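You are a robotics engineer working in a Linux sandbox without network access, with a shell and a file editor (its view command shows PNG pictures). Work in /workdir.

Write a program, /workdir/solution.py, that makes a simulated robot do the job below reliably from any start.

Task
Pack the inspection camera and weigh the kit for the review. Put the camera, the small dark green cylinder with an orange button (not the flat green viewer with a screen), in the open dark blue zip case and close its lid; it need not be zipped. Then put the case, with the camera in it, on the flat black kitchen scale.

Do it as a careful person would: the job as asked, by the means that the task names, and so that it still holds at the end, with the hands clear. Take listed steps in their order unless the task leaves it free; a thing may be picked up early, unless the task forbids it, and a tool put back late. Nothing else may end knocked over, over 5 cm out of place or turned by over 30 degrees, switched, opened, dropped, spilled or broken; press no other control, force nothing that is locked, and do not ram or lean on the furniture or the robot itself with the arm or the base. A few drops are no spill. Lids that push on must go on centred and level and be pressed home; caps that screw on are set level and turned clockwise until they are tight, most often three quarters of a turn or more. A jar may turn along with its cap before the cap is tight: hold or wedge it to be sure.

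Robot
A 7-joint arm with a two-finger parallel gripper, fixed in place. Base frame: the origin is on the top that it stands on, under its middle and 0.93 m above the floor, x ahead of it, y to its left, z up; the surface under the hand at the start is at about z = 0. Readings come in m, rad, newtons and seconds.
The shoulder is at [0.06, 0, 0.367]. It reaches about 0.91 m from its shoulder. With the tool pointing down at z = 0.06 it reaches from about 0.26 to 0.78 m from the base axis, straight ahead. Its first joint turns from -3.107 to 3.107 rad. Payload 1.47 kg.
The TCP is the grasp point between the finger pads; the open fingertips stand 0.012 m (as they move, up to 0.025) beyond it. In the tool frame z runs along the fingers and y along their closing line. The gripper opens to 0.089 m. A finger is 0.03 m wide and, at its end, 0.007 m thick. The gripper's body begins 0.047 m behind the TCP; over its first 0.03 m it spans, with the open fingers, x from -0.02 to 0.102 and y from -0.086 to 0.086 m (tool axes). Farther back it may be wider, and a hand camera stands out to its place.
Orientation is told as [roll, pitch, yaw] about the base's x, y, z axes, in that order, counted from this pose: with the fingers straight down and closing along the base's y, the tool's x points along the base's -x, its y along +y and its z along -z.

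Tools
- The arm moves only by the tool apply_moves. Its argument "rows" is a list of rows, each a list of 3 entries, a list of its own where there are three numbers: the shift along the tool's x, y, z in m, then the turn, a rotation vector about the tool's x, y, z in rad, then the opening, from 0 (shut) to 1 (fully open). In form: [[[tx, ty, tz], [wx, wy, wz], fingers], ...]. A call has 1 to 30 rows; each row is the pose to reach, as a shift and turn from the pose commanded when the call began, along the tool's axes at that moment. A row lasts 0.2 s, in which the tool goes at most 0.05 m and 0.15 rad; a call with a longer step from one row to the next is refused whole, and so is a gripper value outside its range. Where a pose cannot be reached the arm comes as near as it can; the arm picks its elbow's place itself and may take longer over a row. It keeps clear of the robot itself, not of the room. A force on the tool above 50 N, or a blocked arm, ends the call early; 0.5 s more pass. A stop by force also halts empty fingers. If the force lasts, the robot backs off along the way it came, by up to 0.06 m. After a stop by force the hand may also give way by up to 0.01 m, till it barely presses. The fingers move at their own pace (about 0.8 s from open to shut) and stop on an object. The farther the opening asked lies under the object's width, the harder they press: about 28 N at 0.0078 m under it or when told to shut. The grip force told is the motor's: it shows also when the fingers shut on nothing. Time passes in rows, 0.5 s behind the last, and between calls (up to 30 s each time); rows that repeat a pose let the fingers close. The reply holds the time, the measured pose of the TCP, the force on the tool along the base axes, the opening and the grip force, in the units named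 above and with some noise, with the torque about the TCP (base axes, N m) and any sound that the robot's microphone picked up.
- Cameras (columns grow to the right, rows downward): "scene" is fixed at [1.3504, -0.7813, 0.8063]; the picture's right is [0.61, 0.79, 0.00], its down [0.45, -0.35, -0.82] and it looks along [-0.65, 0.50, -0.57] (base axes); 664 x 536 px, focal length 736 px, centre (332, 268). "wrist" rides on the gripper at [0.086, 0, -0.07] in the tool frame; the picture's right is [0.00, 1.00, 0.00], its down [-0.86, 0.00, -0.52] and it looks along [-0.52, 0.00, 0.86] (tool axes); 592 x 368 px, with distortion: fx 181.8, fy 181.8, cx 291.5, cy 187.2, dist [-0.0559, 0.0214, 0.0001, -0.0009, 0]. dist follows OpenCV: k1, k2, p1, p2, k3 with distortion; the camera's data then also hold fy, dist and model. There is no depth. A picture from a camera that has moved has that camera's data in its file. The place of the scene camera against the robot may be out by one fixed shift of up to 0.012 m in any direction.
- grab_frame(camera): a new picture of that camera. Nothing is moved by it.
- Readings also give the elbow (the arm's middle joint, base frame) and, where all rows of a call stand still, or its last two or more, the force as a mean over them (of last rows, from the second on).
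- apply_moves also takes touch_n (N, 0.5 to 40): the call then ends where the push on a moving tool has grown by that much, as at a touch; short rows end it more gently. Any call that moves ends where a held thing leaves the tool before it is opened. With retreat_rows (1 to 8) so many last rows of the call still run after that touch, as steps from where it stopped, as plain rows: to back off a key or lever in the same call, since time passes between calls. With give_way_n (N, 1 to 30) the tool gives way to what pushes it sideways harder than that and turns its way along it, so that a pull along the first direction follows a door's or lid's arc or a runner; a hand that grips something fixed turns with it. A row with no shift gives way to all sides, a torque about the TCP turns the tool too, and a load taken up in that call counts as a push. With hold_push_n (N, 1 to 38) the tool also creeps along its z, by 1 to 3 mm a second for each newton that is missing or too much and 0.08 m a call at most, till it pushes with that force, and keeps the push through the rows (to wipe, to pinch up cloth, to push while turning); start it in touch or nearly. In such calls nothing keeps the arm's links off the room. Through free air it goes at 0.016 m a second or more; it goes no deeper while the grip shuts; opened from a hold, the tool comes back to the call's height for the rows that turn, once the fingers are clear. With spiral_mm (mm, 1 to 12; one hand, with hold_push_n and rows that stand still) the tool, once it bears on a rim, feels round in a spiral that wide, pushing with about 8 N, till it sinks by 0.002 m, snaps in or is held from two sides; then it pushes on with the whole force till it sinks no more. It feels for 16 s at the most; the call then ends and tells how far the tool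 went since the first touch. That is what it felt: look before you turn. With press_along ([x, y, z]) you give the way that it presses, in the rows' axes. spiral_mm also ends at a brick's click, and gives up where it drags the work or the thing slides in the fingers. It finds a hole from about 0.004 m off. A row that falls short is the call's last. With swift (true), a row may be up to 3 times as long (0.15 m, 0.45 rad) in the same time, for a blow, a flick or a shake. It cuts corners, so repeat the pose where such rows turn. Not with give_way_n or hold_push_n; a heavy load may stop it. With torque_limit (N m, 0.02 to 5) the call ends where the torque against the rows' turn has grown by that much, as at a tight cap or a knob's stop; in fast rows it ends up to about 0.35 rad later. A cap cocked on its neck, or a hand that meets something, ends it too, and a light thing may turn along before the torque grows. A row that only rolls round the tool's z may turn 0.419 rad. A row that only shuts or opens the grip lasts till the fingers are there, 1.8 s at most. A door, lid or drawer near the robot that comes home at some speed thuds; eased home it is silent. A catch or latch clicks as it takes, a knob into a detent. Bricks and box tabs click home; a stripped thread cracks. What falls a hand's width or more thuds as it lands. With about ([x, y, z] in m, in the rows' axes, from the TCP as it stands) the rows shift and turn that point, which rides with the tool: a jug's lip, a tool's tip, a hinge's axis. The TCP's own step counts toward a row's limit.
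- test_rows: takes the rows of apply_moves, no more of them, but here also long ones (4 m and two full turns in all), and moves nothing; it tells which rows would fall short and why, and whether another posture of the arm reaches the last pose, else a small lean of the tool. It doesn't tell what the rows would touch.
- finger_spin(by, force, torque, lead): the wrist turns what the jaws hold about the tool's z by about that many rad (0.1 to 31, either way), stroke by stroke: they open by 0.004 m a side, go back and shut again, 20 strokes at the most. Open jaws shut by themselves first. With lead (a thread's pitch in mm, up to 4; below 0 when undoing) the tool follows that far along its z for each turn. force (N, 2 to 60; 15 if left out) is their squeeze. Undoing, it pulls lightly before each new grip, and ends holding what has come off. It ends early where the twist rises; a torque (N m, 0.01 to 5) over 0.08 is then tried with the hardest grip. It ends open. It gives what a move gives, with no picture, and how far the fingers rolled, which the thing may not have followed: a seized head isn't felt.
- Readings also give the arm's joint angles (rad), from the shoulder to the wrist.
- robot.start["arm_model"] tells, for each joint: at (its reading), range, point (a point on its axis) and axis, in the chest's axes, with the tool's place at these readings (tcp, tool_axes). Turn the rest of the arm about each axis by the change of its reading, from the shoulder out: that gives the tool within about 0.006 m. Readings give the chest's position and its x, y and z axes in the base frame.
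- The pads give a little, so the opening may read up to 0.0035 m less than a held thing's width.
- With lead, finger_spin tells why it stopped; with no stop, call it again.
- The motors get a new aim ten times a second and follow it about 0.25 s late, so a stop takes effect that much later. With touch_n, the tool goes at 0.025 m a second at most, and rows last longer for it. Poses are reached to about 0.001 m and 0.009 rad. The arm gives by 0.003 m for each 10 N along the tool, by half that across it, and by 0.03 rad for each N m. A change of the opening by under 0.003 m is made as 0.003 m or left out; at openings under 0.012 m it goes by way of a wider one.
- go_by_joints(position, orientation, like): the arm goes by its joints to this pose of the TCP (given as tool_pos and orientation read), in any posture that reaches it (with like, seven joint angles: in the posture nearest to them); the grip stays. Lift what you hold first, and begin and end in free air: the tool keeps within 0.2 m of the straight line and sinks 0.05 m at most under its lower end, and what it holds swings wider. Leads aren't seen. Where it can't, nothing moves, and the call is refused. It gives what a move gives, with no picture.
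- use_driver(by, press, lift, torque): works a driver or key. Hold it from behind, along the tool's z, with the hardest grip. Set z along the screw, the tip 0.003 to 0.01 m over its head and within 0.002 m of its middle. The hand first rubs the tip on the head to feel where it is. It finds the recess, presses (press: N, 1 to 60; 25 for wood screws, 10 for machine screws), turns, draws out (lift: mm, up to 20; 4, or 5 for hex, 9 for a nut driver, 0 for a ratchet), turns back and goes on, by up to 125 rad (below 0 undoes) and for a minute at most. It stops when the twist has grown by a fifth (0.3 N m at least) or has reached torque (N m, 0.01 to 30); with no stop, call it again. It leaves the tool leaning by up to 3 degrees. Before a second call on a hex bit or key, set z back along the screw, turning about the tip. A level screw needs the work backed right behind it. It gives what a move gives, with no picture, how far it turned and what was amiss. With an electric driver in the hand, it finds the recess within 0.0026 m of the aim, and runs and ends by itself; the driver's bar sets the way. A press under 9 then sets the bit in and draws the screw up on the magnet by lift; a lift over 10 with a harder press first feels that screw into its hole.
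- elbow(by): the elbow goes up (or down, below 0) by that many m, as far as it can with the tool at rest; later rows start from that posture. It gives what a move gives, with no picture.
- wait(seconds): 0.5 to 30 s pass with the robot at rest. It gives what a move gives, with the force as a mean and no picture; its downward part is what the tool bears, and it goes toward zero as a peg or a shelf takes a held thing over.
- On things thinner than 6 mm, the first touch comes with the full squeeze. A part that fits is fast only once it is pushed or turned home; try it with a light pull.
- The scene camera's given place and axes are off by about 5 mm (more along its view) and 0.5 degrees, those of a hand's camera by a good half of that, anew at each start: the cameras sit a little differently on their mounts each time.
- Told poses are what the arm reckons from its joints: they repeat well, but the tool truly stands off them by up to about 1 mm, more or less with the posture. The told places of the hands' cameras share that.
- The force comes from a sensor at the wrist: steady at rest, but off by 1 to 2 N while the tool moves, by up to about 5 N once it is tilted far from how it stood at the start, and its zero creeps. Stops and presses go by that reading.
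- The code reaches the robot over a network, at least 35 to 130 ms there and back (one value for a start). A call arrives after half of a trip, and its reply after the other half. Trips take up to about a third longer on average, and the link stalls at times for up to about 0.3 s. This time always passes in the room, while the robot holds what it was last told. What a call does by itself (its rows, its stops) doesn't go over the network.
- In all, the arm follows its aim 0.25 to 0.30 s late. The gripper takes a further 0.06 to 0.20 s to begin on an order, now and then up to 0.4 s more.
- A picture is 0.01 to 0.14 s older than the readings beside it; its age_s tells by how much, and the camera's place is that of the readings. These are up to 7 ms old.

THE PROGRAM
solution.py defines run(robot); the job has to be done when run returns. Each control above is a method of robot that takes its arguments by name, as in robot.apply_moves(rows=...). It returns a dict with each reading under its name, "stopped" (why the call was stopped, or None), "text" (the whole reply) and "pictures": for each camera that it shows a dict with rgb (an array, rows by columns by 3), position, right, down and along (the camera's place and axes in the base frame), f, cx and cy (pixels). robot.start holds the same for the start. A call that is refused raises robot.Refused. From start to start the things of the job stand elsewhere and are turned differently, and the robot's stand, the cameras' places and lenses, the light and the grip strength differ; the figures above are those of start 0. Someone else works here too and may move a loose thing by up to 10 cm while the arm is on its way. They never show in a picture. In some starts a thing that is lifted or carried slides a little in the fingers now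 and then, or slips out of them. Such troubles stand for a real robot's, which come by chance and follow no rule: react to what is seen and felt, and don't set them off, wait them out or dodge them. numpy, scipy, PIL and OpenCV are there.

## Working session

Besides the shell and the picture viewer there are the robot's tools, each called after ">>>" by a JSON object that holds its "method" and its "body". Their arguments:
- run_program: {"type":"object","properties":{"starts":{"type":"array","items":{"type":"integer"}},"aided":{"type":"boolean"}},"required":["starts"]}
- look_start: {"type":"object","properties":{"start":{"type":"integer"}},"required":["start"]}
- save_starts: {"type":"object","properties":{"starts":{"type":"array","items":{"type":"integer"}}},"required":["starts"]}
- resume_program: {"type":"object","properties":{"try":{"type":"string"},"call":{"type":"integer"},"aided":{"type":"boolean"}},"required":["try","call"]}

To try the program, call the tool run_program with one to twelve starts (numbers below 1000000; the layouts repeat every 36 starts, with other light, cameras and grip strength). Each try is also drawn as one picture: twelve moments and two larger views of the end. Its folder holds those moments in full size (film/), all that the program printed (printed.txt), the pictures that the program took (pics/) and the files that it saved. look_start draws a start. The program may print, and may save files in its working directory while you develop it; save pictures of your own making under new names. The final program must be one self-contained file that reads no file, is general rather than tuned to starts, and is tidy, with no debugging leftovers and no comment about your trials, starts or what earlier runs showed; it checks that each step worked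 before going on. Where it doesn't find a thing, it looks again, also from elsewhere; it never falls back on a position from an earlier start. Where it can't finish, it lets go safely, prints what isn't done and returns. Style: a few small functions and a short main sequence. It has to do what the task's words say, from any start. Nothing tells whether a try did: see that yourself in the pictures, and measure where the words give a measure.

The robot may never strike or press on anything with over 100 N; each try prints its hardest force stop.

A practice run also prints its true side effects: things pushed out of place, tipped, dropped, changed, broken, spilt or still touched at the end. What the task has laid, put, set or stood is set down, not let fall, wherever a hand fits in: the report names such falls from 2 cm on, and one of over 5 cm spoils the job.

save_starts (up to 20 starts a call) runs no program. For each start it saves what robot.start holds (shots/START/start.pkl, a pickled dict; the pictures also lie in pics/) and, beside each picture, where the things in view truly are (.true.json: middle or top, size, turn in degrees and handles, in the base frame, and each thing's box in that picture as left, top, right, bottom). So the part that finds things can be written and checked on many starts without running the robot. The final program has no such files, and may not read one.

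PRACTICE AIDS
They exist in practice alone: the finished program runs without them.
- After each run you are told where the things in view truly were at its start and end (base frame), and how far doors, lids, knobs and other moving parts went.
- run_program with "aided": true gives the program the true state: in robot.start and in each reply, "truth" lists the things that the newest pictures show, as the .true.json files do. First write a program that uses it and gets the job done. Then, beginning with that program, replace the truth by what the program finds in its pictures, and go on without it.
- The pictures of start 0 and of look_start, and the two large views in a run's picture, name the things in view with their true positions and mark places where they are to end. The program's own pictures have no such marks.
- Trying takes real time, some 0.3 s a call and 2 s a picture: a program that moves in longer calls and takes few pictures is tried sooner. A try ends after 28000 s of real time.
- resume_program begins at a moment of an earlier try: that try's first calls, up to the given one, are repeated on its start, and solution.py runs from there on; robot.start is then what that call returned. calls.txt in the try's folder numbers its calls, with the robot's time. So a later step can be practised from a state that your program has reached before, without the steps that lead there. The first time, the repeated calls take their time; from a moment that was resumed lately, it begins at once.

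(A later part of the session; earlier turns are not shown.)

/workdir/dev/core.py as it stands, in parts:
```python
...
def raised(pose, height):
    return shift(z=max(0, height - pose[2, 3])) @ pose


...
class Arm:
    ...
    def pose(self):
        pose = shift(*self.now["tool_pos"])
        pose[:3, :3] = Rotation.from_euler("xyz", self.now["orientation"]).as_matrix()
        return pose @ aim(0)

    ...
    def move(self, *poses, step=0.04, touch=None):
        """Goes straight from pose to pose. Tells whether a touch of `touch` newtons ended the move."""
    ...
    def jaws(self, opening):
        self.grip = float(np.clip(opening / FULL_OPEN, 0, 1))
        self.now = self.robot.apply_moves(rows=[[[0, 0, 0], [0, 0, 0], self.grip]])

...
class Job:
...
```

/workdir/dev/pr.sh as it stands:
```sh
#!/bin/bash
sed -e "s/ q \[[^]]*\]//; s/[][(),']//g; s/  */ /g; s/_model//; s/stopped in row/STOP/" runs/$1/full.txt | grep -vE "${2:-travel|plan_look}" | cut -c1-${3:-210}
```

>>> {"method": "run_program", "body": {"starts": [99,100,101,102,103,104,105,106,107], "aided": true}}

```text
start 99: the program ran to its end; ended at 209 s after 123 calls; force stops 0; side effects: none; picture: runs/020_start99/film.png
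truly, at the start (base frame, m): inspection camera middle [0.395, 0.058, 0.013], turned -37.0 degrees; zip case middle [0.77, -0.068, 0.01], turned -40.0 degrees; zip case lid middle [0.713, -0.021, 0.052], turned to 115.0 degrees (shut 0.0, open 178.0); kitchen scale middle [0.678, -0.408, 0.009], turned 51.0 degrees; camera light button middle [0.395, 0.058, 0.026], slid to -0.0 (shut 0.0, open 0.002); camera power button middle [0.382, 0.068, 0.026], slid to -0.0 (shut 0.0, open 0.002); telescopic stick middle [0.588, 0.181, 0.01], turned 147.0 degrees; stick first section middle [0.583, 0.188, 0.01], slid to 0.0 (shut 0.0, open 0.218); stick tip section middle [0.565, 0.215, 0.01], slid to 0.0 (shut 0.0, open 0.218); wrist cord middle [0.625, 0.017, 0.002]; lid pocket cord middle [0.687, -0.059, 0.054]; lid pocket cord middle [0.695, -0.049, 0.054]; lid pocket cord middle [0.704, -0.039, 0.054]; lid pocket cord middle [0.714, -0.027, 0.054]; viewer power button middle [0.335, -0.041, 0.019], slid to -0.0 (shut 0.0, open 0.002); viewer still button middle [0.315, -0.061, 0.019], slid to -0.0 (shut 0.0, open 0.002)
truly, at the end (base frame, m): zip case middle [0.667, -0.4, 0.028], turned -54.0 degrees; zip case lid middle [0.667, -0.4, 0.051], turned to 0.0 degrees (shut 0.0, open 178.0); kitchen scale middle [0.678, -0.408, 0.009], turned 51.0 degrees; power bank middle [0.527, -0.272, 0.011], turned 135.0 degrees; cradle plug middle [0.474, -0.219, 0.011], turned 135.0 degrees; white charging lead middle [0.566, -0.455, 0.006]; charging cradle middle [0.58, -0.177, 0.014], turned -45.0 degrees; case zip middle [0.651, -0.471, 0.036], slid to 0.0 (shut 0.104, open 0.0); quick start card middle [0.516, -0.474, 0.0], turned -45.0 degrees; small white plug middle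 [0.517, -0.486, 0.004], turned 88.0 degrees; cradle lead middle [0.483, -0.146, 0.003]; big white plug middle [0.529, -0.495, 0.004], turned 77.0 degrees; kitchen scale tare button middle [0.762, -0.413, 0.019], slid to -0.0 (shut 0.0, open 0.002); camera box dust flap middle [0.845, -0.34, 0.092], turned to 88.8 degrees (shut 0.0, open 140.0); camera box inner flap middle [0.826, -0.327, 0.047], turned to 93.0 degrees (shut 0.0, open 150.0); camera box end flap middle [0.843, -0.365, 0.048], turned to 90.0 degrees (shut 0.0, open 160.0)
truly, parts that move: zip case lid turns from 0 (shut) to 178 (open) degrees: 115 at the start, -0 to 115.2 on the way, 0 at the end; camera light button slides from 0 (shut) to 2 (open) mm: -0 at the start, -0 to -0 on the way, -0 at the end; camera power button slides from 0 (shut) to 2 (open) mm: -0 at the start, -0 to -0 on the way, -0 at the end; stick first section slides from 0 (shut) to 218 (open) mm: 0 at the start, 0 to 0 on the way, 0 at the end; stick tip section slides from 0 (shut) to 218 (open) mm: 0 at the start, 0 to 0 on the way, 0 at the end; viewer power button slides from 0 (shut) to 2 (open) mm: -0 at the start, -0 to -0 on the way, -0 at the end; viewer still button slides from 0 (shut) to 2 (open) mm: -0 at the start, -0 to -0 on the way, -0 at the end; stick second section slides from 0 (shut) to 218 (open) mm: 0 at the start, 0 to 0 on the way, 0 at the end
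Trouble: the camera is no longer where it was.
The camera is in the shut case, and the case is on the scale.

start 100: the program ran to its end; ended at 154 s after 96 calls; force stops 0; side effects: none; picture: runs/020_start100/film.png
truly, at the start (base frame, m): inspection camera middle [0.395, 0.058, 0.013], turned -37.0 degrees; zip case middle [0.77, -0.068, 0.01], turned -40.0 degrees; zip case lid middle [0.713, -0.021, 0.052], turned to 115.0 degrees (shut 0.0, open 178.0); kitchen scale middle [0.671, -0.377, 0.009], turned 140.0 degrees; telescopic stick middle [0.589, 0.181, 0.01], turned 147.0 degrees; camera light button middle [0.395, 0.058, 0.026], slid to -0.0 (shut 0.0, open 0.002); stick first section middle [0.583, 0.188, 0.01], slid to 0.0 (shut 0.0, open 0.218); stick second section middle [0.581, 0.191, 0.01], slid to 0.0 (shut 0.0, open 0.218); stick third section middle [0.579, 0.195, 0.01], slid to 0.0 (shut 0.0, open 0.218); camera power button middle [0.382, 0.068, 0.026], slid to -0.0 (shut 0.0, open 0.002); stick tip section middle [0.565, 0.215, 0.01], slid to 0.0 (shut 0.0, open 0.218); wrist cord middle [0.625, 0.017, 0.002]; lid pocket cord middle [0.695, -0.05, 0.054]; lid pocket cord middle [0.704, -0.04, 0.054]; lid pocket cord middle [0.687, -0.06, 0.054]; lid pocket cord middle [0.714, -0.027, 0.054]
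truly, at the end (base frame, m): zip case middle [0.672, -0.375, 0.028], turned -115.0 degrees; zip case lid middle [0.672, -0.375, 0.051], turned to 0.0 degrees (shut 0.0, open 178.0); kitchen scale middle [0.671, -0.377, 0.009], turned 140.0 degrees; power bank middle [0.527, -0.272, 0.011], turned 135.0 degrees; case zip middle [0.602, -0.396, 0.036], slid to 0.0 (shut 0.104, open 0.0); cradle plug middle [0.474, -0.219, 0.011], turned 135.0 degrees; kitchen scale tare button middle [0.678, -0.293, 0.019], slid to -0.0 (shut 0.0, open 0.002); charging cradle middle [0.58, -0.177, 0.014], turned -45.0 degrees; white charging lead middle [0.563, -0.451, 0.004]; cradle lead middle [0.483, -0.146, 0.003]; quick start card middle [0.516, -0.474, 0.0], turned -45.0 degrees; small white plug middle [0.516, -0.486, 0.004], turned -104.0 degrees; big white plug middle [0.529, -0.495, 0.004], turned -111.0 degrees; camera box dust flap middle [0.845, -0.34, 0.092], turned to 88.8 degrees (shut 0.0, open 140.0); camera box inner flap middle [0.826, -0.327, 0.047], turned to 93.0 degrees (shut 0.0, open 150.0); camera box end flap middle [0.843, -0.365, 0.048], turned to 90.0 degrees (shut 0.0, open 160.0)
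truly, parts that move: zip case lid turns from 0 (shut) to 178 (open) degrees: 115 at the start, -0 to 115.6 on the way, 0 at the end; camera light button slides from 0 (shut) to 2 (open) mm: -0 at the start, -0 to -0 on the way, -0 at the end; stick first section slides from 0 (shut) to 218 (open) mm: 0 at the start, 0 to 0 on the way, 0 at the end; stick second section slides from 0 (shut) to 218 (open) mm: 0 at the start, 0 to 0 on the way, 0 at the end; stick third section slides from 0 (shut) to 218 (open) mm: 0 at the start, 0 to 0 on the way, 0 at the end; camera power button slides from 0 (shut) to 2 (open) mm: -0 at the start, -0 to -0 on the way, -0 at the end; stick tip section slides from 0 (shut) to 218 (open) mm: 0 at the start, 0 to 0 on the way, 0 at the end; viewer still button slides from 0 (shut) to 2 (open) mm: -0 at the start, -0 to -0 on the way, -0 at the end
The camera is in the shut case, and the case is on the scale.

start 101: the program ran to its end; ended at 158 s after 98 calls; force stops 0; side effects: none; picture: runs/020_start101/film.png
truly, at the start (base frame, m): inspection camera middle [0.395, 0.058, 0.013], turned -37.0 degrees; zip case middle [0.674, -0.115, 0.01], turned 53.0 degrees; zip case lid middle [0.629, -0.173, 0.052], turned to 114.8 degrees (shut 0.0, open 178.0); kitchen scale middle [0.673, -0.475, 0.009], turned -138.0 degrees; cradle plug middle [0.474, -0.219, 0.011], turned 135.0 degrees; cradle lead middle [0.483, -0.146, 0.003]; power bank middle [0.527, -0.272, 0.011], turned 135.0 degrees; lid pocket cord middle [0.635, -0.172, 0.054]; viewer still button middle [0.315, -0.061, 0.019], slid to -0.0 (shut 0.0, open 0.002); viewer power button middle [0.335, -0.041, 0.019], slid to -0.0 (shut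 0.0, open 0.002); lid pocket cord middle [0.648, -0.182, 0.054]; charging cradle middle [0.58, -0.177, 0.014], turned -45.0 degrees; lid pocket cord middle [0.658, -0.19, 0.054]; lid pocket cord middle [0.669, -0.198, 0.054]; camera viewer middle [0.29, -0.014, 0.009], turned -50.0 degrees; white charging lead middle [0.565, -0.452, 0.004]
truly, at the end (base frame, m): zip case middle [0.691, -0.469, 0.028], turned 73.0 degrees; zip case lid middle [0.691, -0.469, 0.051], turned to -0.0 degrees (shut 0.0, open 178.0); kitchen scale middle [0.673, -0.475, 0.009], turned -138.0 degrees; power bank middle [0.527, -0.272, 0.011], turned 135.0 degrees; kitchen scale tare button middle [0.591, -0.457, 0.019], slid to -0.0 (shut 0.0, open 0.002); white charging lead middle [0.565, -0.452, 0.004]; cradle plug middle [0.474, -0.219, 0.011], turned 135.0 degrees; quick start card middle [0.516, -0.474, 0.0], turned -45.0 degrees; small white plug middle [0.517, -0.486, 0.004], turned -132.0 degrees; big white plug middle [0.53, -0.495, 0.004], turned -110.0 degrees; charging cradle middle [0.58, -0.177, 0.014], turned -45.0 degrees; cradle lead middle [0.483, -0.146, 0.003]; case zip middle [0.758, -0.439, 0.036], slid to 0.0 (shut 0.104, open 0.0); camera box dust flap middle [0.845, -0.34, 0.092], turned to 88.8 degrees (shut 0.0, open 140.0); camera box inner flap middle [0.826, -0.327, 0.047], turned to 93.0 degrees (shut 0.0, open 150.0); camera box end flap middle [0.843, -0.365, 0.048], turned to 90.0 degrees (shut 0.0, open 160.0)
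truly, parts that move: zip case lid turns from 0 (shut) to 178 (open) degrees: 114.8 at the start, -0 to 114.8 on the way, -0 at the end; viewer still button slides from 0 (shut) to 2 (open) mm: -0 at the start, -0 to -0 on the way, -0 at the end; viewer power button slides from 0 (shut) to 2 (open) mm: -0 at the start, -0 to -0 on the way, -0 at the end; stick tip section slides from 0 (shut) to 218 (open) mm: 0 at the start, 0 to 0 on the way, 0 at the end; camera light button slides from 0 (shut) to 2 (open) mm: -0 at the start, -0 to -0 on the way, -0 at the end; camera power button slides from 0 (shut) to 2 (open) mm: -0 at the start, -0 to -0 on the way, -0 at the end; stick first section slides from 0 (shut) to 218 (open) mm: 0 at the start, 0 to 0 on the way, 0 at the end; stick second section slides from 0 (shut) to 218 (open) mm: 0 at the start, 0 to 0 on the way, 0 at the end
The camera is in the shut case, and the case is on the scale.

start 102: the program ran to its end; ended at 204 s after 125 calls; force stops 0; side effects: none; picture: runs/020_start102/film.png
truly, at the start (base frame, m): inspection camera middle [0.36, 0.093, 0.013], turned -37.0 degrees; zip case middle [0.734, -0.033, 0.01], turned -40.0 degrees; zip case lid middle [0.678, 0.014, 0.052], turned to 115.0 degrees (shut 0.0, open 178.0); kitchen scale middle [0.634, -0.37, 0.009], turned 140.0 degrees; stick tip section middle [0.53, 0.251, 0.01], slid to 0.0 (shut 0.0, open 0.218); telescopic stick middle [0.553, 0.216, 0.01], turned 147.0 degrees; camera power button middle [0.346, 0.104, 0.026], slid to -0.0 (shut 0.0, open 0.002); camera light button middle [0.36, 0.093, 0.026], slid to -0.0 (shut 0.0, open 0.002); clear packing tray middle [0.262, 0.351, 0.007],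 turned -28.0 degrees; hook tip middle [0.226, 0.205, 0.03], turned -76.0 degrees; long carton middle [0.251, 0.416, 0.015], turned 151.0 degrees; wrist cord middle [0.59, 0.052, 0.002]; magnet tip middle [0.184, 0.226, 0.027], turned -72.0 degrees; mirror tip middle [0.163, 0.269, 0.022], turned -67.0 degrees; lid pocket cord middle [0.678, 0.008, 0.054]; lid pocket cord middle [0.668, -0.004, 0.054]
truly, at the end (base frame, m): zip case lid middle [0.633, -0.37, 0.051], turned to -0.0 degrees (shut 0.0, open 178.0); kitchen scale middle [0.634, -0.37, 0.009], turned 140.0 degrees; case zip middle [0.562, -0.39, 0.036], slid to -0.0 (shut 0.104, open 0.0); power bank middle [0.492, -0.237, 0.011], turned 135.0 degrees; kitchen scale tare button middle [0.642, -0.286, 0.019], slid to -0.0 (shut 0.0, open 0.002); white charging lead middle [0.526, -0.414, 0.003]; quick start card middle [0.481, -0.438, 0.0], turned -45.0 degrees; small white plug middle [0.481, -0.451, 0.004], turned 120.0 degrees; big white plug middle [0.494, -0.459, 0.004], turned -131.0 degrees; cradle plug middle [0.438, -0.183, 0.011], turned 135.0 degrees; charging cradle middle [0.544, -0.141, 0.014], turned -45.0 degrees; camera box dust flap middle [0.81, -0.304, 0.092], turned to 88.8 degrees (shut 0.0, open 140.0); cradle lead middle [0.448, -0.11, 0.003]; camera box inner flap middle [0.79, -0.291, 0.047], turned to 93.0 degrees (shut 0.0, open 150.0); camera box end flap middle [0.807, -0.329, 0.048], turned to 90.0 degrees (shut 0.0, open 160.0); recorder power button middle [0.768, -0.496, 0.039], slid to -0.0 (shut 0.0, open 0.002)
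truly, parts that move: zip case lid turns from 0 (shut) to 178 (open) degrees: 115 at the start, -0 to 115 on the way, -0 at the end; stick tip section slides from 0 (shut) to 218 (open) mm: 0 at the start, 0 to 0 on the way, 0 at the end; camera power button slides from 0 (shut) to 2 (open) mm: -0 at the start, -0 to -0 on the way, -0 at the end; camera light button slides from 0 (shut) to 2 (open) mm: -0 at the start, -0 to -0 on the way, -0 at the end; viewer power button slides from 0 (shut) to 2 (open) mm: -0 at the start, -0 to -0 on the way, -0 at the end; viewer still button slides from 0 (shut) to 2 (open) mm: -0 at the start, -0 to -0 on the way, -0 at the end; stick first section slides from 0 (shut) to 218 (open) mm: 0 at the start, 0 to 0 on the way, 0 at the end; stick second section slides from 0 (shut) to 218 (open) mm: 0 at the start, 0 to 0 on the way, 0 at the end
Trouble: the camera is no longer where it was.
The camera is in the shut case, and the case is on the scale.

start 103: the program ran to its end; ended at 221 s after 138 calls; force stops 0; side effects: none; picture: runs/020_start103/film.png
truly, at the start (base frame, m): inspection camera middle [0.36, 0.093, 0.013], turned -37.0 degrees; zip case middle [0.734, -0.033, 0.01], turned -40.0 degrees; zip case lid middle [0.678, 0.014, 0.052], turned to 115.0 degrees (shut 0.0, open 178.0); kitchen scale middle [0.626, -0.37, 0.009], turned -53.0 degrees; cradle lead middle [0.448, -0.11, 0.003]; cradle plug middle [0.438, -0.183, 0.011], turned 135.0 degrees; charging cradle middle [0.544, -0.141, 0.014], turned -45.0 degrees; lid pocket cord middle [0.652, -0.024, 0.054]; lid pocket cord middle [0.66, -0.014, 0.054]; power bank middle [0.492, -0.237, 0.011], turned 135.0 degrees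; viewer power button middle [0.3, -0.006, 0.019], slid to -0.0 (shut 0.0, open 0.002); lid pocket cord middle [0.668, -0.004, 0.054]; viewer still button middle [0.279, -0.026, 0.019], slid to -0.0 (shut 0.0, open 0.002); camera light button middle [0.36, 0.093, 0.026], slid to -0.0 (shut 0.0, open 0.002); lid pocket cord middle [0.678, 0.008, 0.054]; camera power button middle [0.346, 0.104, 0.026], slid to -0.0 (shut 0.0, open 0.002)
truly, at the end (base frame, m): zip case middle [0.626, -0.368, 0.028], turned -128.0 degrees; zip case lid middle [0.626, -0.368, 0.051], turned to -0.0 degrees (shut 0.0, open 178.0); kitchen scale middle [0.626, -0.37, 0.009], turned -53.0 degrees; case zip middle [0.553, -0.373, 0.036], slid to -0.0 (shut 0.104, open 0.0); power bank middle [0.492, -0.237, 0.011], turned 135.0 degrees; white charging lead middle [0.529, -0.421, 0.004]; kitchen scale tare button middle [0.6, -0.45, 0.019], slid to -0.0 (shut 0.0, open 0.002); quick start card middle [0.481, -0.438, 0.0], turned -45.0 degrees; small white plug middle [0.481, -0.451, 0.004], turned -127.0 degrees; big white plug middle [0.494, -0.459, 0.004], turned -167.0 degrees; cradle plug middle [0.438, -0.183, 0.011], turned 135.0 degrees; charging cradle middle [0.544, -0.141, 0.014], turned -45.0 degrees; camera box dust flap middle [0.81, -0.304, 0.092], turned to 88.8 degrees (shut 0.0, open 140.0); camera box inner flap middle [0.79, -0.291, 0.047], turned to 93.0 degrees (shut 0.0, open 150.0); cradle lead middle [0.448, -0.11, 0.003]; camera box end flap middle [0.807, -0.329, 0.048], turned to 90.0 degrees (shut 0.0, open 160.0)
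truly, parts that move: zip case lid turns from 0 (shut) to 178 (open) degrees: 115 at the start, -0 to 115 on the way, -0 at the end; viewer power button slides from 0 (shut) to 2 (open) mm: -0 at the start, -0 to -0 on the way, -0 at the end; viewer still button slides from 0 (shut) to 2 (open) mm: -0 at the start, -0 to -0 on the way, -0 at the end; camera light button slides from 0 (shut) to 2 (open) mm: -0 at the start, -0 to -0 on the way, -0 at the end; camera power button slides from 0 (shut) to 2 (open) mm: -0 at the start, -0 to -0 on the way, -0 at the end; stick tip section slides from 0 (shut) to 218 (open) mm: 0 at the start, 0 to 0 on the way, 0 at the end; stick first section slides from 0 (shut) to 218 (open) mm: 0 at the start, 0 to 0 on the way, 0 at the end; stick second section slides from 0 (shut) to 218 (open) mm: 0 at the start, 0 to 0 on the way, 0 at the end
Trouble: the camera has moved.
Trouble: the thing slipped out of the fingers.
The camera is in the shut case, and the case is on the scale.

start 104: the program ran to its end; ended at 165 s after 98 calls; force stops 0; side effects: none; picture: runs/020_start104/film.png
truly, at the start (base frame, m): inspection camera middle [0.36, 0.093, 0.013], turned -37.0 degrees; zip case middle [0.734, -0.033, 0.01], turned -40.0 degrees; zip case lid middle [0.678, 0.014, 0.052], turned to 115.0 degrees (shut 0.0, open 178.0); kitchen scale middle [0.59, -0.376, 0.009], turned -47.0 degrees; cradle plug middle [0.438, -0.184, 0.011], turned 135.0 degrees; cradle lead middle [0.448, -0.111, 0.003]; power bank middle [0.491, -0.237, 0.011], turned 135.0 degrees; viewer still button middle [0.279, -0.026, 0.019], slid to -0.0 (shut 0.0, open 0.002); viewer power button middle [0.3, -0.006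, 0.019], slid to -0.0 (shut 0.0, open 0.002); charging cradle middle [0.544, -0.141, 0.014], turned -45.0 degrees; camera viewer middle [0.255, 0.021, 0.009], turned -50.0 degrees; quick start card middle [0.481, -0.438, 0.0], turned -45.0 degrees; white charging lead middle [0.526, -0.439, 0.026]; small white plug middle [0.481, -0.451, 0.004], turned -11.0 degrees; big white plug middle [0.494, -0.46, 0.004], turned 12.0 degrees; lid pocket cord middle [0.652, -0.024, 0.054]
truly, at the end (base frame, m): zip case middle [0.588, -0.375, 0.028], turned -122.0 degrees; zip case lid middle [0.588, -0.375, 0.051], turned to 0.0 degrees (shut 0.0, open 178.0); kitchen scale middle [0.59, -0.376, 0.009], turned -47.0 degrees; case zip middle [0.516, -0.387, 0.036], slid to 0.0 (shut 0.104, open 0.0); white charging lead middle [0.526, -0.439, 0.026]; power bank middle [0.491, -0.237, 0.011], turned 135.0 degrees; kitchen scale tare button middle [0.572, -0.459, 0.019], slid to -0.0 (shut 0.0, open 0.002); quick start card middle [0.481, -0.438, 0.0], turned -45.0 degrees; small white plug middle [0.481, -0.451, 0.004], turned -2.0 degrees; big white plug middle [0.494, -0.46, 0.004], turned 7.0 degrees; charging cradle middle [0.544, -0.141, 0.014], turned -45.0 degrees; camera box dust flap middle [0.81, -0.305, 0.092], turned to 88.8 degrees (shut 0.0, open 140.0); cradle lead middle [0.448, -0.111, 0.003]; camera box inner flap middle [0.79, -0.292, 0.047], turned to 93.0 degrees (shut 0.0, open 150.0); camera box end flap middle [0.807, -0.33, 0.048], turned to 90.0 degrees (shut 0.0, open 160.0); user guide leaflet middle [0.767, -0.168, 0.001], its own corners [[0.681, -0.178, 0.0], [0.691, -0.188, 0.001], [0.795, -0.094, 0.001], [0.785, -0.084, 0.0]], 57% lying open
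truly, parts that move: zip case lid turns from 0 (shut) to 178 (open) degrees: 115 at the start, -0 to 115 on the way, 0 at the end; viewer still button slides from 0 (shut) to 2 (open) mm: -0 at the start, -0 to -0 on the way, -0 at the end; viewer power button slides from 0 (shut) to 2 (open) mm: -0 at the start, -0 to -0 on the way, -0 at the end; stick tip section slides from 0 (shut) to 218 (open) mm: 0 at the start, 0 to 0 on the way, 0 at the end; camera light button slides from 0 (shut) to 2 (open) mm: -0 at the start, -0 to -0 on the way, -0 at the end; camera power button slides from 0 (shut) to 2 (open) mm: -0 at the start, -0 to -0 on the way, -0 at the end; camera box dust flap turns from 0 (shut) to 140 (open) degrees: 88.8 at the start, 88.8 to 88.8 on the way, 88.8 at the end; kitchen scale tare button slides from 0 (shut) to 2 (open) mm: -0 at the start, -0 to -0 on the way, -0 at the end
The camera is in the shut case, and the case is on the scale.

start 105: the program ran to its end; ended at 171 s after 107 calls; force stops 0; side effects: none; picture: runs/020_start105/film.png
truly, at the start (base frame, m): inspection camera middle [0.325, 0.129, 0.013], turned -37.0 degrees; zip case middle [0.747, 0.114, 0.01], turned -142.0 degrees; zip case lid middle [0.805, 0.158, 0.053], turned to 115.1 degrees (shut 0.0, open 178.0); kitchen scale middle [0.59, -0.372, 0.009], turned -133.0 degrees; charging cradle middle [0.509, -0.106, 0.014], turned -45.0 degrees; cradle lead middle [0.412, -0.075, 0.003]; cradle plug middle [0.403, -0.148, 0.011], turned 135.0 degrees; power bank middle [0.456, -0.201, 0.011], turned 135.0 degrees; wrist cord middle [0.554, 0.087, 0.002]; viewer power button middle [0.264, 0.03, 0.019], slid to -0.0 (shut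 0.0, open 0.002); camera light button middle [0.325, 0.129, 0.026], slid to -0.0 (shut 0.0, open 0.002); viewer still button middle [0.244, 0.009, 0.019], slid to -0.0 (shut 0.0, open 0.002); camera power button middle [0.311, 0.139, 0.026], slid to -0.0 (shut 0.0, open 0.002); case zip middle [0.675, 0.127, 0.018], slid to 0.0 (shut 0.104, open 0.0); microphone lead middle [0.892, 0.022, 0.281]; user guide leaflet middle [0.731, -0.132, 0.001], its own corners [[0.646, -0.142, 0.0], [0.655, -0.153, 0.001], [0.759, -0.059, 0.001], [0.75, -0.048, 0.0]], 57% lying open
truly, at the end (base frame, m): zip case middle [0.59, -0.372, 0.028], turned 151.0 degrees; zip case lid middle [0.59, -0.372, 0.051], turned to 0.0 degrees (shut 0.0, open 178.0); kitchen scale middle [0.59, -0.372, 0.009], turned -133.0 degrees; case zip middle [0.574, -0.301, 0.036], slid to -0.0 (shut 0.104, open 0.0); kitchen scale tare button middle [0.506, -0.36, 0.019], slid to -0.0 (shut 0.0, open 0.002); white charging lead middle [0.491, -0.379, 0.003]; big white plug middle [0.459, -0.424, 0.004], turned -112.0 degrees; quick start card middle [0.446, -0.403, 0.0], turned -45.0 degrees; small white plug middle [0.446, -0.416, 0.004], turned -142.0 degrees; power bank middle [0.456, -0.201, 0.011], turned 135.0 degrees; camera box dust flap middle [0.774, -0.269, 0.092], turned to 88.8 degrees (shut 0.0, open 140.0); camera box inner flap middle [0.755, -0.256, 0.047], turned to 93.0 degrees (shut 0.0, open 150.0); cradle plug middle [0.403, -0.148, 0.011], turned 135.0 degrees; camera box end flap middle [0.772, -0.294, 0.048], turned to 90.0 degrees (shut 0.0, open 160.0); recorder power button middle [0.733, -0.461, 0.039], slid to -0.0 (shut 0.0, open 0.002); charging cradle middle [0.509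, -0.106, 0.014], turned -45.0 degrees
truly, parts that move: zip case lid turns from 0 (shut) to 178 (open) degrees: 115.1 at the start, -0 to 116.1 on the way, 0 at the end; viewer power button slides from 0 (shut) to 2 (open) mm: -0 at the start, -0 to -0 on the way, -0 at the end; camera light button slides from 0 (shut) to 2 (open) mm: -0 at the start, -0 to -0 on the way, -0 at the end; viewer still button slides from 0 (shut) to 2 (open) mm: -0 at the start, -0 to -0 on the way, -0 at the end; camera power button slides from 0 (shut) to 2 (open) mm: -0 at the start, -0 to -0 on the way, -0 at the end; case zip slides from 104 (shut) to 0 (open) mm: 0 at the start, 0 to 0 on the way, -0 at the end; stick tip section slides from 0 (shut) to 218 (open) mm: 0 at the start, 0 to 0 on the way, 0 at the end; stick first section slides from 0 (shut) to 218 (open) mm: 0 at the start, 0 to 0 on the way, 0 at the end
Trouble: the case is sliding in the fingers.
The camera is in the shut case, and the case is on the scale.

start 106: the program ran to its end; ended at 156 s after 96 calls; force stops 0; side effects: none; picture: runs/020_start106/film.png
truly, at the start (base frame, m): inspection camera middle [0.395, 0.058, 0.013], turned -37.0 degrees; zip case middle [0.77, -0.068, 0.01], turned -40.0 degrees; zip case lid middle [0.713, -0.021, 0.052], turned to 115.0 degrees (shut 0.0, open 178.0); kitchen scale middle [0.683, -0.392, 0.009], turned 147.0 degrees; camera light button middle [0.395, 0.058, 0.026], slid to -0.0 (shut 0.0, open 0.002); camera power button middle [0.382, 0.068, 0.026], slid to -0.0 (shut 0.0, open 0.002); stick tip section middle [0.565, 0.215, 0.01], slid to 0.0 (shut 0.0, open 0.218); telescopic stick middle [0.588, 0.181, 0.01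], turned 147.0 degrees; viewer power button middle [0.335, -0.041, 0.019], slid to -0.0 (shut 0.0, open 0.002); hook tip middle [0.262, 0.17, 0.03], turned -76.0 degrees; camera viewer middle [0.29, -0.014, 0.009], turned -50.0 degrees; viewer still button middle [0.315, -0.061, 0.019], slid to -0.0 (shut 0.0, open 0.002); wrist cord middle [0.625, 0.017, 0.002]; lid pocket cord middle [0.687, -0.059, 0.054]; lid pocket cord middle [0.695, -0.049, 0.054]; magnet tip middle [0.219, 0.191, 0.027], turned -72.0 degrees
truly, at the end (base frame, m): zip case middle [0.681, -0.389, 0.028], turned -108.0 degrees; zip case lid middle [0.681, -0.389, 0.051], turned to 0.0 degrees (shut 0.0, open 178.0); kitchen scale middle [0.683, -0.392, 0.009], turned 147.0 degrees; power bank middle [0.527, -0.272, 0.011], turned 135.0 degrees; case zip middle [0.614, -0.418, 0.036], slid to 0.0 (shut 0.104, open 0.0); cradle plug middle [0.474, -0.219, 0.011], turned 135.0 degrees; kitchen scale tare button middle [0.679, -0.308, 0.019], slid to -0.0 (shut 0.0, open 0.002); charging cradle middle [0.58, -0.177, 0.014], turned -45.0 degrees; white charging lead middle [0.563, -0.45, 0.004]; cradle lead middle [0.483, -0.146, 0.003]; quick start card middle [0.516, -0.474, 0.0], turned -45.0 degrees; small white plug middle [0.517, -0.486, 0.004], turned -126.0 degrees; big white plug middle [0.53, -0.495, 0.004], turned -111.0 degrees; camera box dust flap middle [0.845, -0.34, 0.092], turned to 88.8 degrees (shut 0.0, open 140.0); camera box inner flap middle [0.826, -0.327, 0.047], turned to 93.0 degrees (shut 0.0, open 150.0); camera box end flap middle [0.843, -0.365, 0.048], turned to 90.0 degrees (shut 0.0, open 160.0)
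truly, parts that move: zip case lid turns from 0 (shut) to 178 (open) degrees: 115 at the start, -0 to 115 on the way, 0 at the end; camera light button slides from 0 (shut) to 2 (open) mm: -0 at the start, -0 to -0 on the way, -0 at the end; camera power button slides from 0 (shut) to 2 (open) mm: -0 at the start, -0 to -0 on the way, -0 at the end; stick tip section slides from 0 (shut) to 218 (open) mm: 0 at the start, 0 to 0 on the way, 0 at the end; viewer power button slides from 0 (shut) to 2 (open) mm: -0 at the start, -0 to -0 on the way, -0 at the end; viewer still button slides from 0 (shut) to 2 (open) mm: -0 at the start, -0 to -0 on the way, -0 at the end; stick first section slides from 0 (shut) to 218 (open) mm: 0 at the start, 0 to 0 on the way, 0 at the end; stick second section slides from 0 (shut) to 218 (open) mm: 0 at the start, 0 to 0 on the way, 0 at the end
The camera is in the shut case, and the case is on the scale.

start 107: the program ran to its end; ended at 213 s after 123 calls; force stops 0; side effects: none; picture: runs/020_start107/film.png
truly, at the start (base frame, m): inspection camera middle [0.395, 0.058, 0.013], turned -37.0 degrees; zip case middle [0.77, -0.068, 0.01], turned -40.0 degrees; zip case lid middle [0.713, -0.021, 0.052], turned to 115.0 degrees (shut 0.0, open 178.0); kitchen scale middle [0.723, -0.384, 0.009], turned 126.0 degrees; cradle plug middle [0.474, -0.219, 0.011], turned 135.0 degrees; cradle lead middle [0.483, -0.146, 0.003]; power bank middle [0.527, -0.272, 0.011], turned 135.0 degrees; viewer still button middle [0.315, -0.061, 0.019], slid to -0.0 (shut 0.0, open 0.002); viewer power button middle [0.335, -0.041, 0.019], slid to -0.0 (shut 0.0, open 0.002); charging cradle middle [0.58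, -0.177, 0.014], turned -45.0 degrees; camera viewer middle [0.29, -0.014, 0.009], turned -50.0 degrees; camera power button middle [0.382, 0.068, 0.026], slid to -0.0 (shut 0.0, open 0.002); lid pocket cord middle [0.687, -0.059, 0.054]; lid pocket cord middle [0.695, -0.049, 0.054]; lid pocket cord middle [0.704, -0.039, 0.054]; lid pocket cord middle [0.714, -0.027, 0.054]
truly, at the end (base frame, m): zip case lid middle [0.724, -0.384, 0.051], turned to 0.0 degrees (shut 0.0, open 178.0); kitchen scale middle [0.723, -0.384, 0.009], turned 126.0 degrees; power bank middle [0.527, -0.272, 0.011], turned 135.0 degrees; case zip middle [0.65, -0.387, 0.036], slid to 0.0 (shut 0.104, open 0.0); cradle plug middle [0.474, -0.219, 0.011], turned 135.0 degrees; charging cradle middle [0.58, -0.177, 0.014], turned -45.0 degrees; white charging lead middle [0.565, -0.451, 0.002]; cradle lead middle [0.483, -0.146, 0.003]; quick start card middle [0.516, -0.474, 0.0], turned -45.0 degrees; kitchen scale tare button middle [0.749, -0.304, 0.019], slid to -0.0 (shut 0.0, open 0.002); small white plug middle [0.517, -0.486, 0.004], turned -119.0 degrees; big white plug middle [0.53, -0.495, 0.004], turned -131.0 degrees; camera box dust flap middle [0.845, -0.34, 0.092], turned to 88.8 degrees (shut 0.0, open 140.0); camera box inner flap middle [0.826, -0.327, 0.047], turned to 93.0 degrees (shut 0.0, open 150.0); user guide leaflet middle [0.802, -0.203, 0.001], its own corners [[0.716, -0.213, 0.0], [0.726, -0.223, 0.001], [0.83, -0.129, 0.001], [0.82, -0.119, 0.0]], 57% lying open; camera box end flap middle [0.843, -0.365, 0.048], turned to 90.0 degrees (shut 0.0, open 160.0)
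truly, parts that move: zip case lid turns from 0 (shut) to 178 (open) degrees: 115 at the start, -0 to 115.1 on the way, 0 at the end; viewer still button slides from 0 (shut) to 2 (open) mm: -0 at the start, -0 to -0 on the way, -0 at the end; viewer power button slides from 0 (shut) to 2 (open) mm: -0 at the start, -0 to -0 on the way, -0 at the end; camera power button slides from 0 (shut) to 2 (open) mm: -0 at the start, -0 to -0 on the way, -0 at the end; stick tip section slides from 0 (shut) to 218 (open) mm: 0 at the start, 0 to 0 on the way, 0 at the end; camera light button slides from 0 (shut) to 2 (open) mm: -0 at the start, -0 to -0 on the way, -0 at the end; stick first section slides from 0 (shut) to 218 (open) mm: 0 at the start, 0 to 0 on the way, 0 at the end; stick second section slides from 0 (shut) to 218 (open) mm: 0 at the start, 0 to 0 on the way, 0 at the end
Trouble: the camera is no longer where it was.
The camera is in the shut case, and the case is on the scale.
```

```bash
cd /workdir; python3 dev/sm.py 020 | cut -c1-150; for s in 103 105; do bash dev/pr.sh 020_start$s "plan_look|jaws|let_go|open_case|scale scale|NOTE|PLAN|look_at/travel" 230 | grep -B5 -A4 -E "Trouble: the (thing|case)" | cut -c1-190; echo; done; for s in 99 102 103 107; do grep "PIC" runs/020_start$s/full.txt | grep -o "'camera', \[[^]]*\], [-0-9.]*" | uniq | head -2 | tr '\n' ' '; echo; done
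```

```text
020_start100 scale:0.84/0.74/2.00(n0.25) open_:0.83/0.73/0.38(n0.41) camer:0.83/1.00/1.00(n0.50) sleev:0.79/1.00/1.00(n0.00) shut_:0.84/0.95/1.00(n0.5
020_start101 scale:0.80/0.76/1.54(n0.20) open_:0.87/0.37/0.38(n0.39) camer:0.84/0.94/1.00(n0.53) sleev:0.73/1.00/1.00(n0.00) shut_:0.87/0.94/1.00(n0.5
020_start102 scale:0.83/0.77/1.00(n0.29) open_:0.90/0.54/0.42(n0.43) camer:0.33/0.01/0.73(n0.55) sleev:0.81/1.00/1.00(n0.00) shut_:0.86/0.95/1.00(n0.5
020_start103 scale:0.84/0.91/1.00(n0.36) open_:0.89/0.43/0.69(n0.43) camer:0.17/0.01/0.82(n0.52) sleev:0.75/1.00/4.00(n0.00) shut_:0.86/0.94/1.00(n0.6
020_start104 scale:0.84/0.70/1.06(n0.25) open_:0.90/0.55/0.42(n0.38) camer:0.88/1.00/1.00(n0.51) sleev:0.80/1.00/1.00(n0.00) shut_:0.85/0.83/1.00(n0.5
020_start105 scale:0.84/0.78/1.27(n0.43) open_:0.83/0.83/0.34(n0.71) camer:0.83/1.00/0.91(n0.53) sleev:0.80/1.00/1.00(n0.00) shut_:0.88/0.95/1.00(n0.6
020_start106 scale:0.85/0.75/1.98(n0.23) open_:0.78/0.77/0.42(n0.43) camer:0.86/1.00/1.00(n0.63) sleev:0.80/1.00/1.00(n0.00) shut_:0.84/0.95/1.00(n0.5
020_start107 scale:0.78/0.67/2.00(n0.30) open_:0.87/0.65/0.39(n0.42) camer:0.26/0.01/0.80(n0.54) sleev:0.80/1.00/1.00(n0.00) shut_:0.85/0.95/1.00(n0.5
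020_start99 scale:0.83/0.90/1.77(n0.31) open_:0.84/0.60/0.38(n0.61) camer:0.25/0.01/0.77(n0.50) sleev:0.79/1.00/1.00(n0.00) shut_:0.83/0.95/1.00(n0.63
93.5 pack/pick_camera/move 0.3889 0.1709 0.0306 0. 0.34 -0.92 F -0.3 0.1 -0.1 open 0.048 
96.4 pack/pick_camera/move 0.4047 0.1477 0.1054 0. 0.35 -0.92 F -0.2 0.0 -0.6 open 0.026 
97.4 pack/approach/travel/move 0.4051 0.1481 0.1344 0. 0.35 -0.92 F -0.3 -0.1 -0.7 open 0.026 
100.8 pack/approach/travel/move 0.6181 -0.0522 0.1354 0. 0.35 -2.26 F -0.6 0.4 -0.7 open 0.026 
102.4 pack/approach/travel/move 0.7157 -0.0611 0.1076 0. 0.35 -2.26 F -0.8 -0.3 -0.8 open 0.0 STOP 4: the held thing left the tool; the commanded pose is heard: thud
Trouble: the thing slipped out of the fingers.
 PIC 12 survey/look_at camera 0.724 -0.059 0.016 168.0 p case 0.734 -0.033 0.01 -40.0 se lid 0.678 0.014 0.052 115.0 scale 0.626 -0.37 0.009 -53.0
 PIC 13 survey/look_at camera 0.724 -0.059 0.016 168.0 p case 0.734 -0.033 0.01 -40.0 se lid 0.678 0.014 0.052 115.0 scale 0.626 -0.37 0.009 -53.0
 PIC 14 survey/look_at camera 0.724 -0.059 0.016 168.0 p case 0.734 -0.033 0.01 -40.0 se lid 0.678 0.014 0.052 115.0 scale 0.626 -0.37 0.009 -53.0
 PIC 15 survey/look_at camera 0.724 -0.059 0.016 168.0 p case 0.734 -0.033 0.01 -40.0 se lid 0.678 0.014 0.052 115.0 scale 0.626 -0.37 0.009 -53.0

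 PIC 21 weigh camera 0.598 -0.296 0.049 74.0 p case 0.594 -0.312 0.044 159.0 se lid 0.594 -0.311 0.067 0.1 scale 0.59 -0.372 0.009 -133.0
 SAG 4
135.2 _run_code/weigh/move 0.5912 -0.3691 0.0584 0. 0.18 1.08 F 0.6 0.1 -1.4 open 0.0828 
 PIC 22 weigh camera 0.596 -0.355 0.044 62.0 p case 0.59 -0.371 0.039 152.0 se lid 0.591 -0.369 0.063 0.1 scale 0.59 -0.372 0.009 -133.0
 SAG 8
Trouble: the case is sliding in the fingers.
136.2 _run_code/recover/back_off/move 0.5912 -0.3705 0.0579 0. 0.17 1.07 F 0.8 -0.4 -1.4 open 0.0828 
137.5 recover/back_off/lower/move 0.591 -0.3702 0.0527 0. 0.17 1.07 F 0.7 -0.1 -0.4 open 0.0828 STOP 3: TOUCH; the commanded pose now lies on the rows line 
 PIC 23 survey/look_at camera 0.596 -0.357 0.034 -25.0 p case 0.59 -0.372 0.028 151.0 se lid 0.59 -0.372 0.051 0.1 scale 0.59 -0.372 0.009 -133.0
 PIC 24 survey/look_at camera 0.596 -0.357 0.034 -25.0 p case 0.59 -0.372 0.028 151.0 se lid 0.59 -0.372 0.051 0.1 scale 0.59 -0.372 0.009 -133.0

'camera', [0.395, 0.058, 0.013], -37.0 'camera', [0.393, -0.008, 0.013], 12.0 
'camera', [0.36, 0.093, 0.013], -37.0 'camera', [0.38, -0.005, 0.013], -97.0 
'camera', [0.36, 0.093, 0.013], -37.0 'camera', [0.387, 0.172, 0.013], 3.0 
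'camera', [0.395, 0.058, 0.013], -37.0 'camera', [0.476, 0.052, 0.013], 23.0 
```

```bash
cd /workdir; grep -n "pack/approach/travel" runs/017_start96/full.txt | cut -c1-110; awk '$2>44 && $2<56' runs/017_start96/calls.txt
cat > dev/drop.py <<'E'

# ---- drop test ----
class _Done(Exception): pass
def _stop(s, *a): raise _Done
_run0 = _run
def _run(R):
    if STOP: setattr(Job, STOP, _stop)
    j = Job(R); a = j.arm; a.grip = 0.0
    p = a.pose.copy(); p[:len(PRE), 3] = PRE
    a.move(p); a.jaws(a.now['opening'] + 0.006); R.wait(seconds=1); a.move(raised(a.pose, 0.135))
    R.start = {**R.start, **a.now}
    try: _run0(R)
    except _Done: print('STOPPED at', STOP)
E
cat > dev/mkd.sh <<'E'
#!/bin/bash
cd /workdir; (cat dev/core.py dev/wrap.py dev/drop.py; echo "PRE=($1); STOP='${2-close_lid}'") > solution.py
E
bash dev/mkd.sh 0.65,-0.055
```

```text
46:51.9 pack/approach/travel/move [0.3831, 0.0761, 0.1359] [ 0.    0.35 -0.63] F [-0.2, -0.4, -1.2] open 0.026
47:55.7 pack/approach/travel/move [0.6177, -0.0602, 0.135] [ 0.    0.34 -2.26] F [-0.3, 0.1, -0.6] open 0.026 
48:57.2 pack/approach/travel/move [0.7083, -0.0678, 0.1083] [ 0.    0.35 -2.26] F [-0.3, 0.1, -1.0] open 0.026
21 44.8 s apply_moves
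22 44.9 s grab_frame
23 46.1 s apply_moves
24 46.1 s grab_frame
25 48.1 s apply_moves
26 49.3 s apply_moves
27 50.7 s apply_moves
28 51.9 s apply_moves
29 55.7 s apply_moves
```

```bash
cd /workdir; wc dev/core.py; cat dev/mk.sh dev/mkd.sh dev/drop.py
```

```text
  929  5722 45897 dev/core.py
#!/bin/bash
cd /workdir; cat dev/core.py dev/wrap.py > solution.py; python3 -c "import ast;ast.parse(open('solution.py').read())"
#!/bin/bash
cd /workdir; (cat dev/core.py dev/wrap.py dev/drop.py; echo "PRE=($1); STOP='${2-close_lid}'") > solution.py

# ---- drop test ----
class _Done(Exception): pass
def _stop(s, *a): raise _Done
_run0 = _run
def _run(R):
    if STOP: setattr(Job, STOP, _stop)
    j = Job(R); a = j.arm; a.grip = 0.0
    p = a.pose.copy(); p[:len(PRE), 3] = PRE
    a.move(p); a.jaws(a.now['opening'] + 0.006); R.wait(seconds=1); a.move(raised(a.pose, 0.135))
    R.start = {**R.start, **a.now}
    try: _run0(R)
    except _Done: print('STOPPED at', STOP)
```

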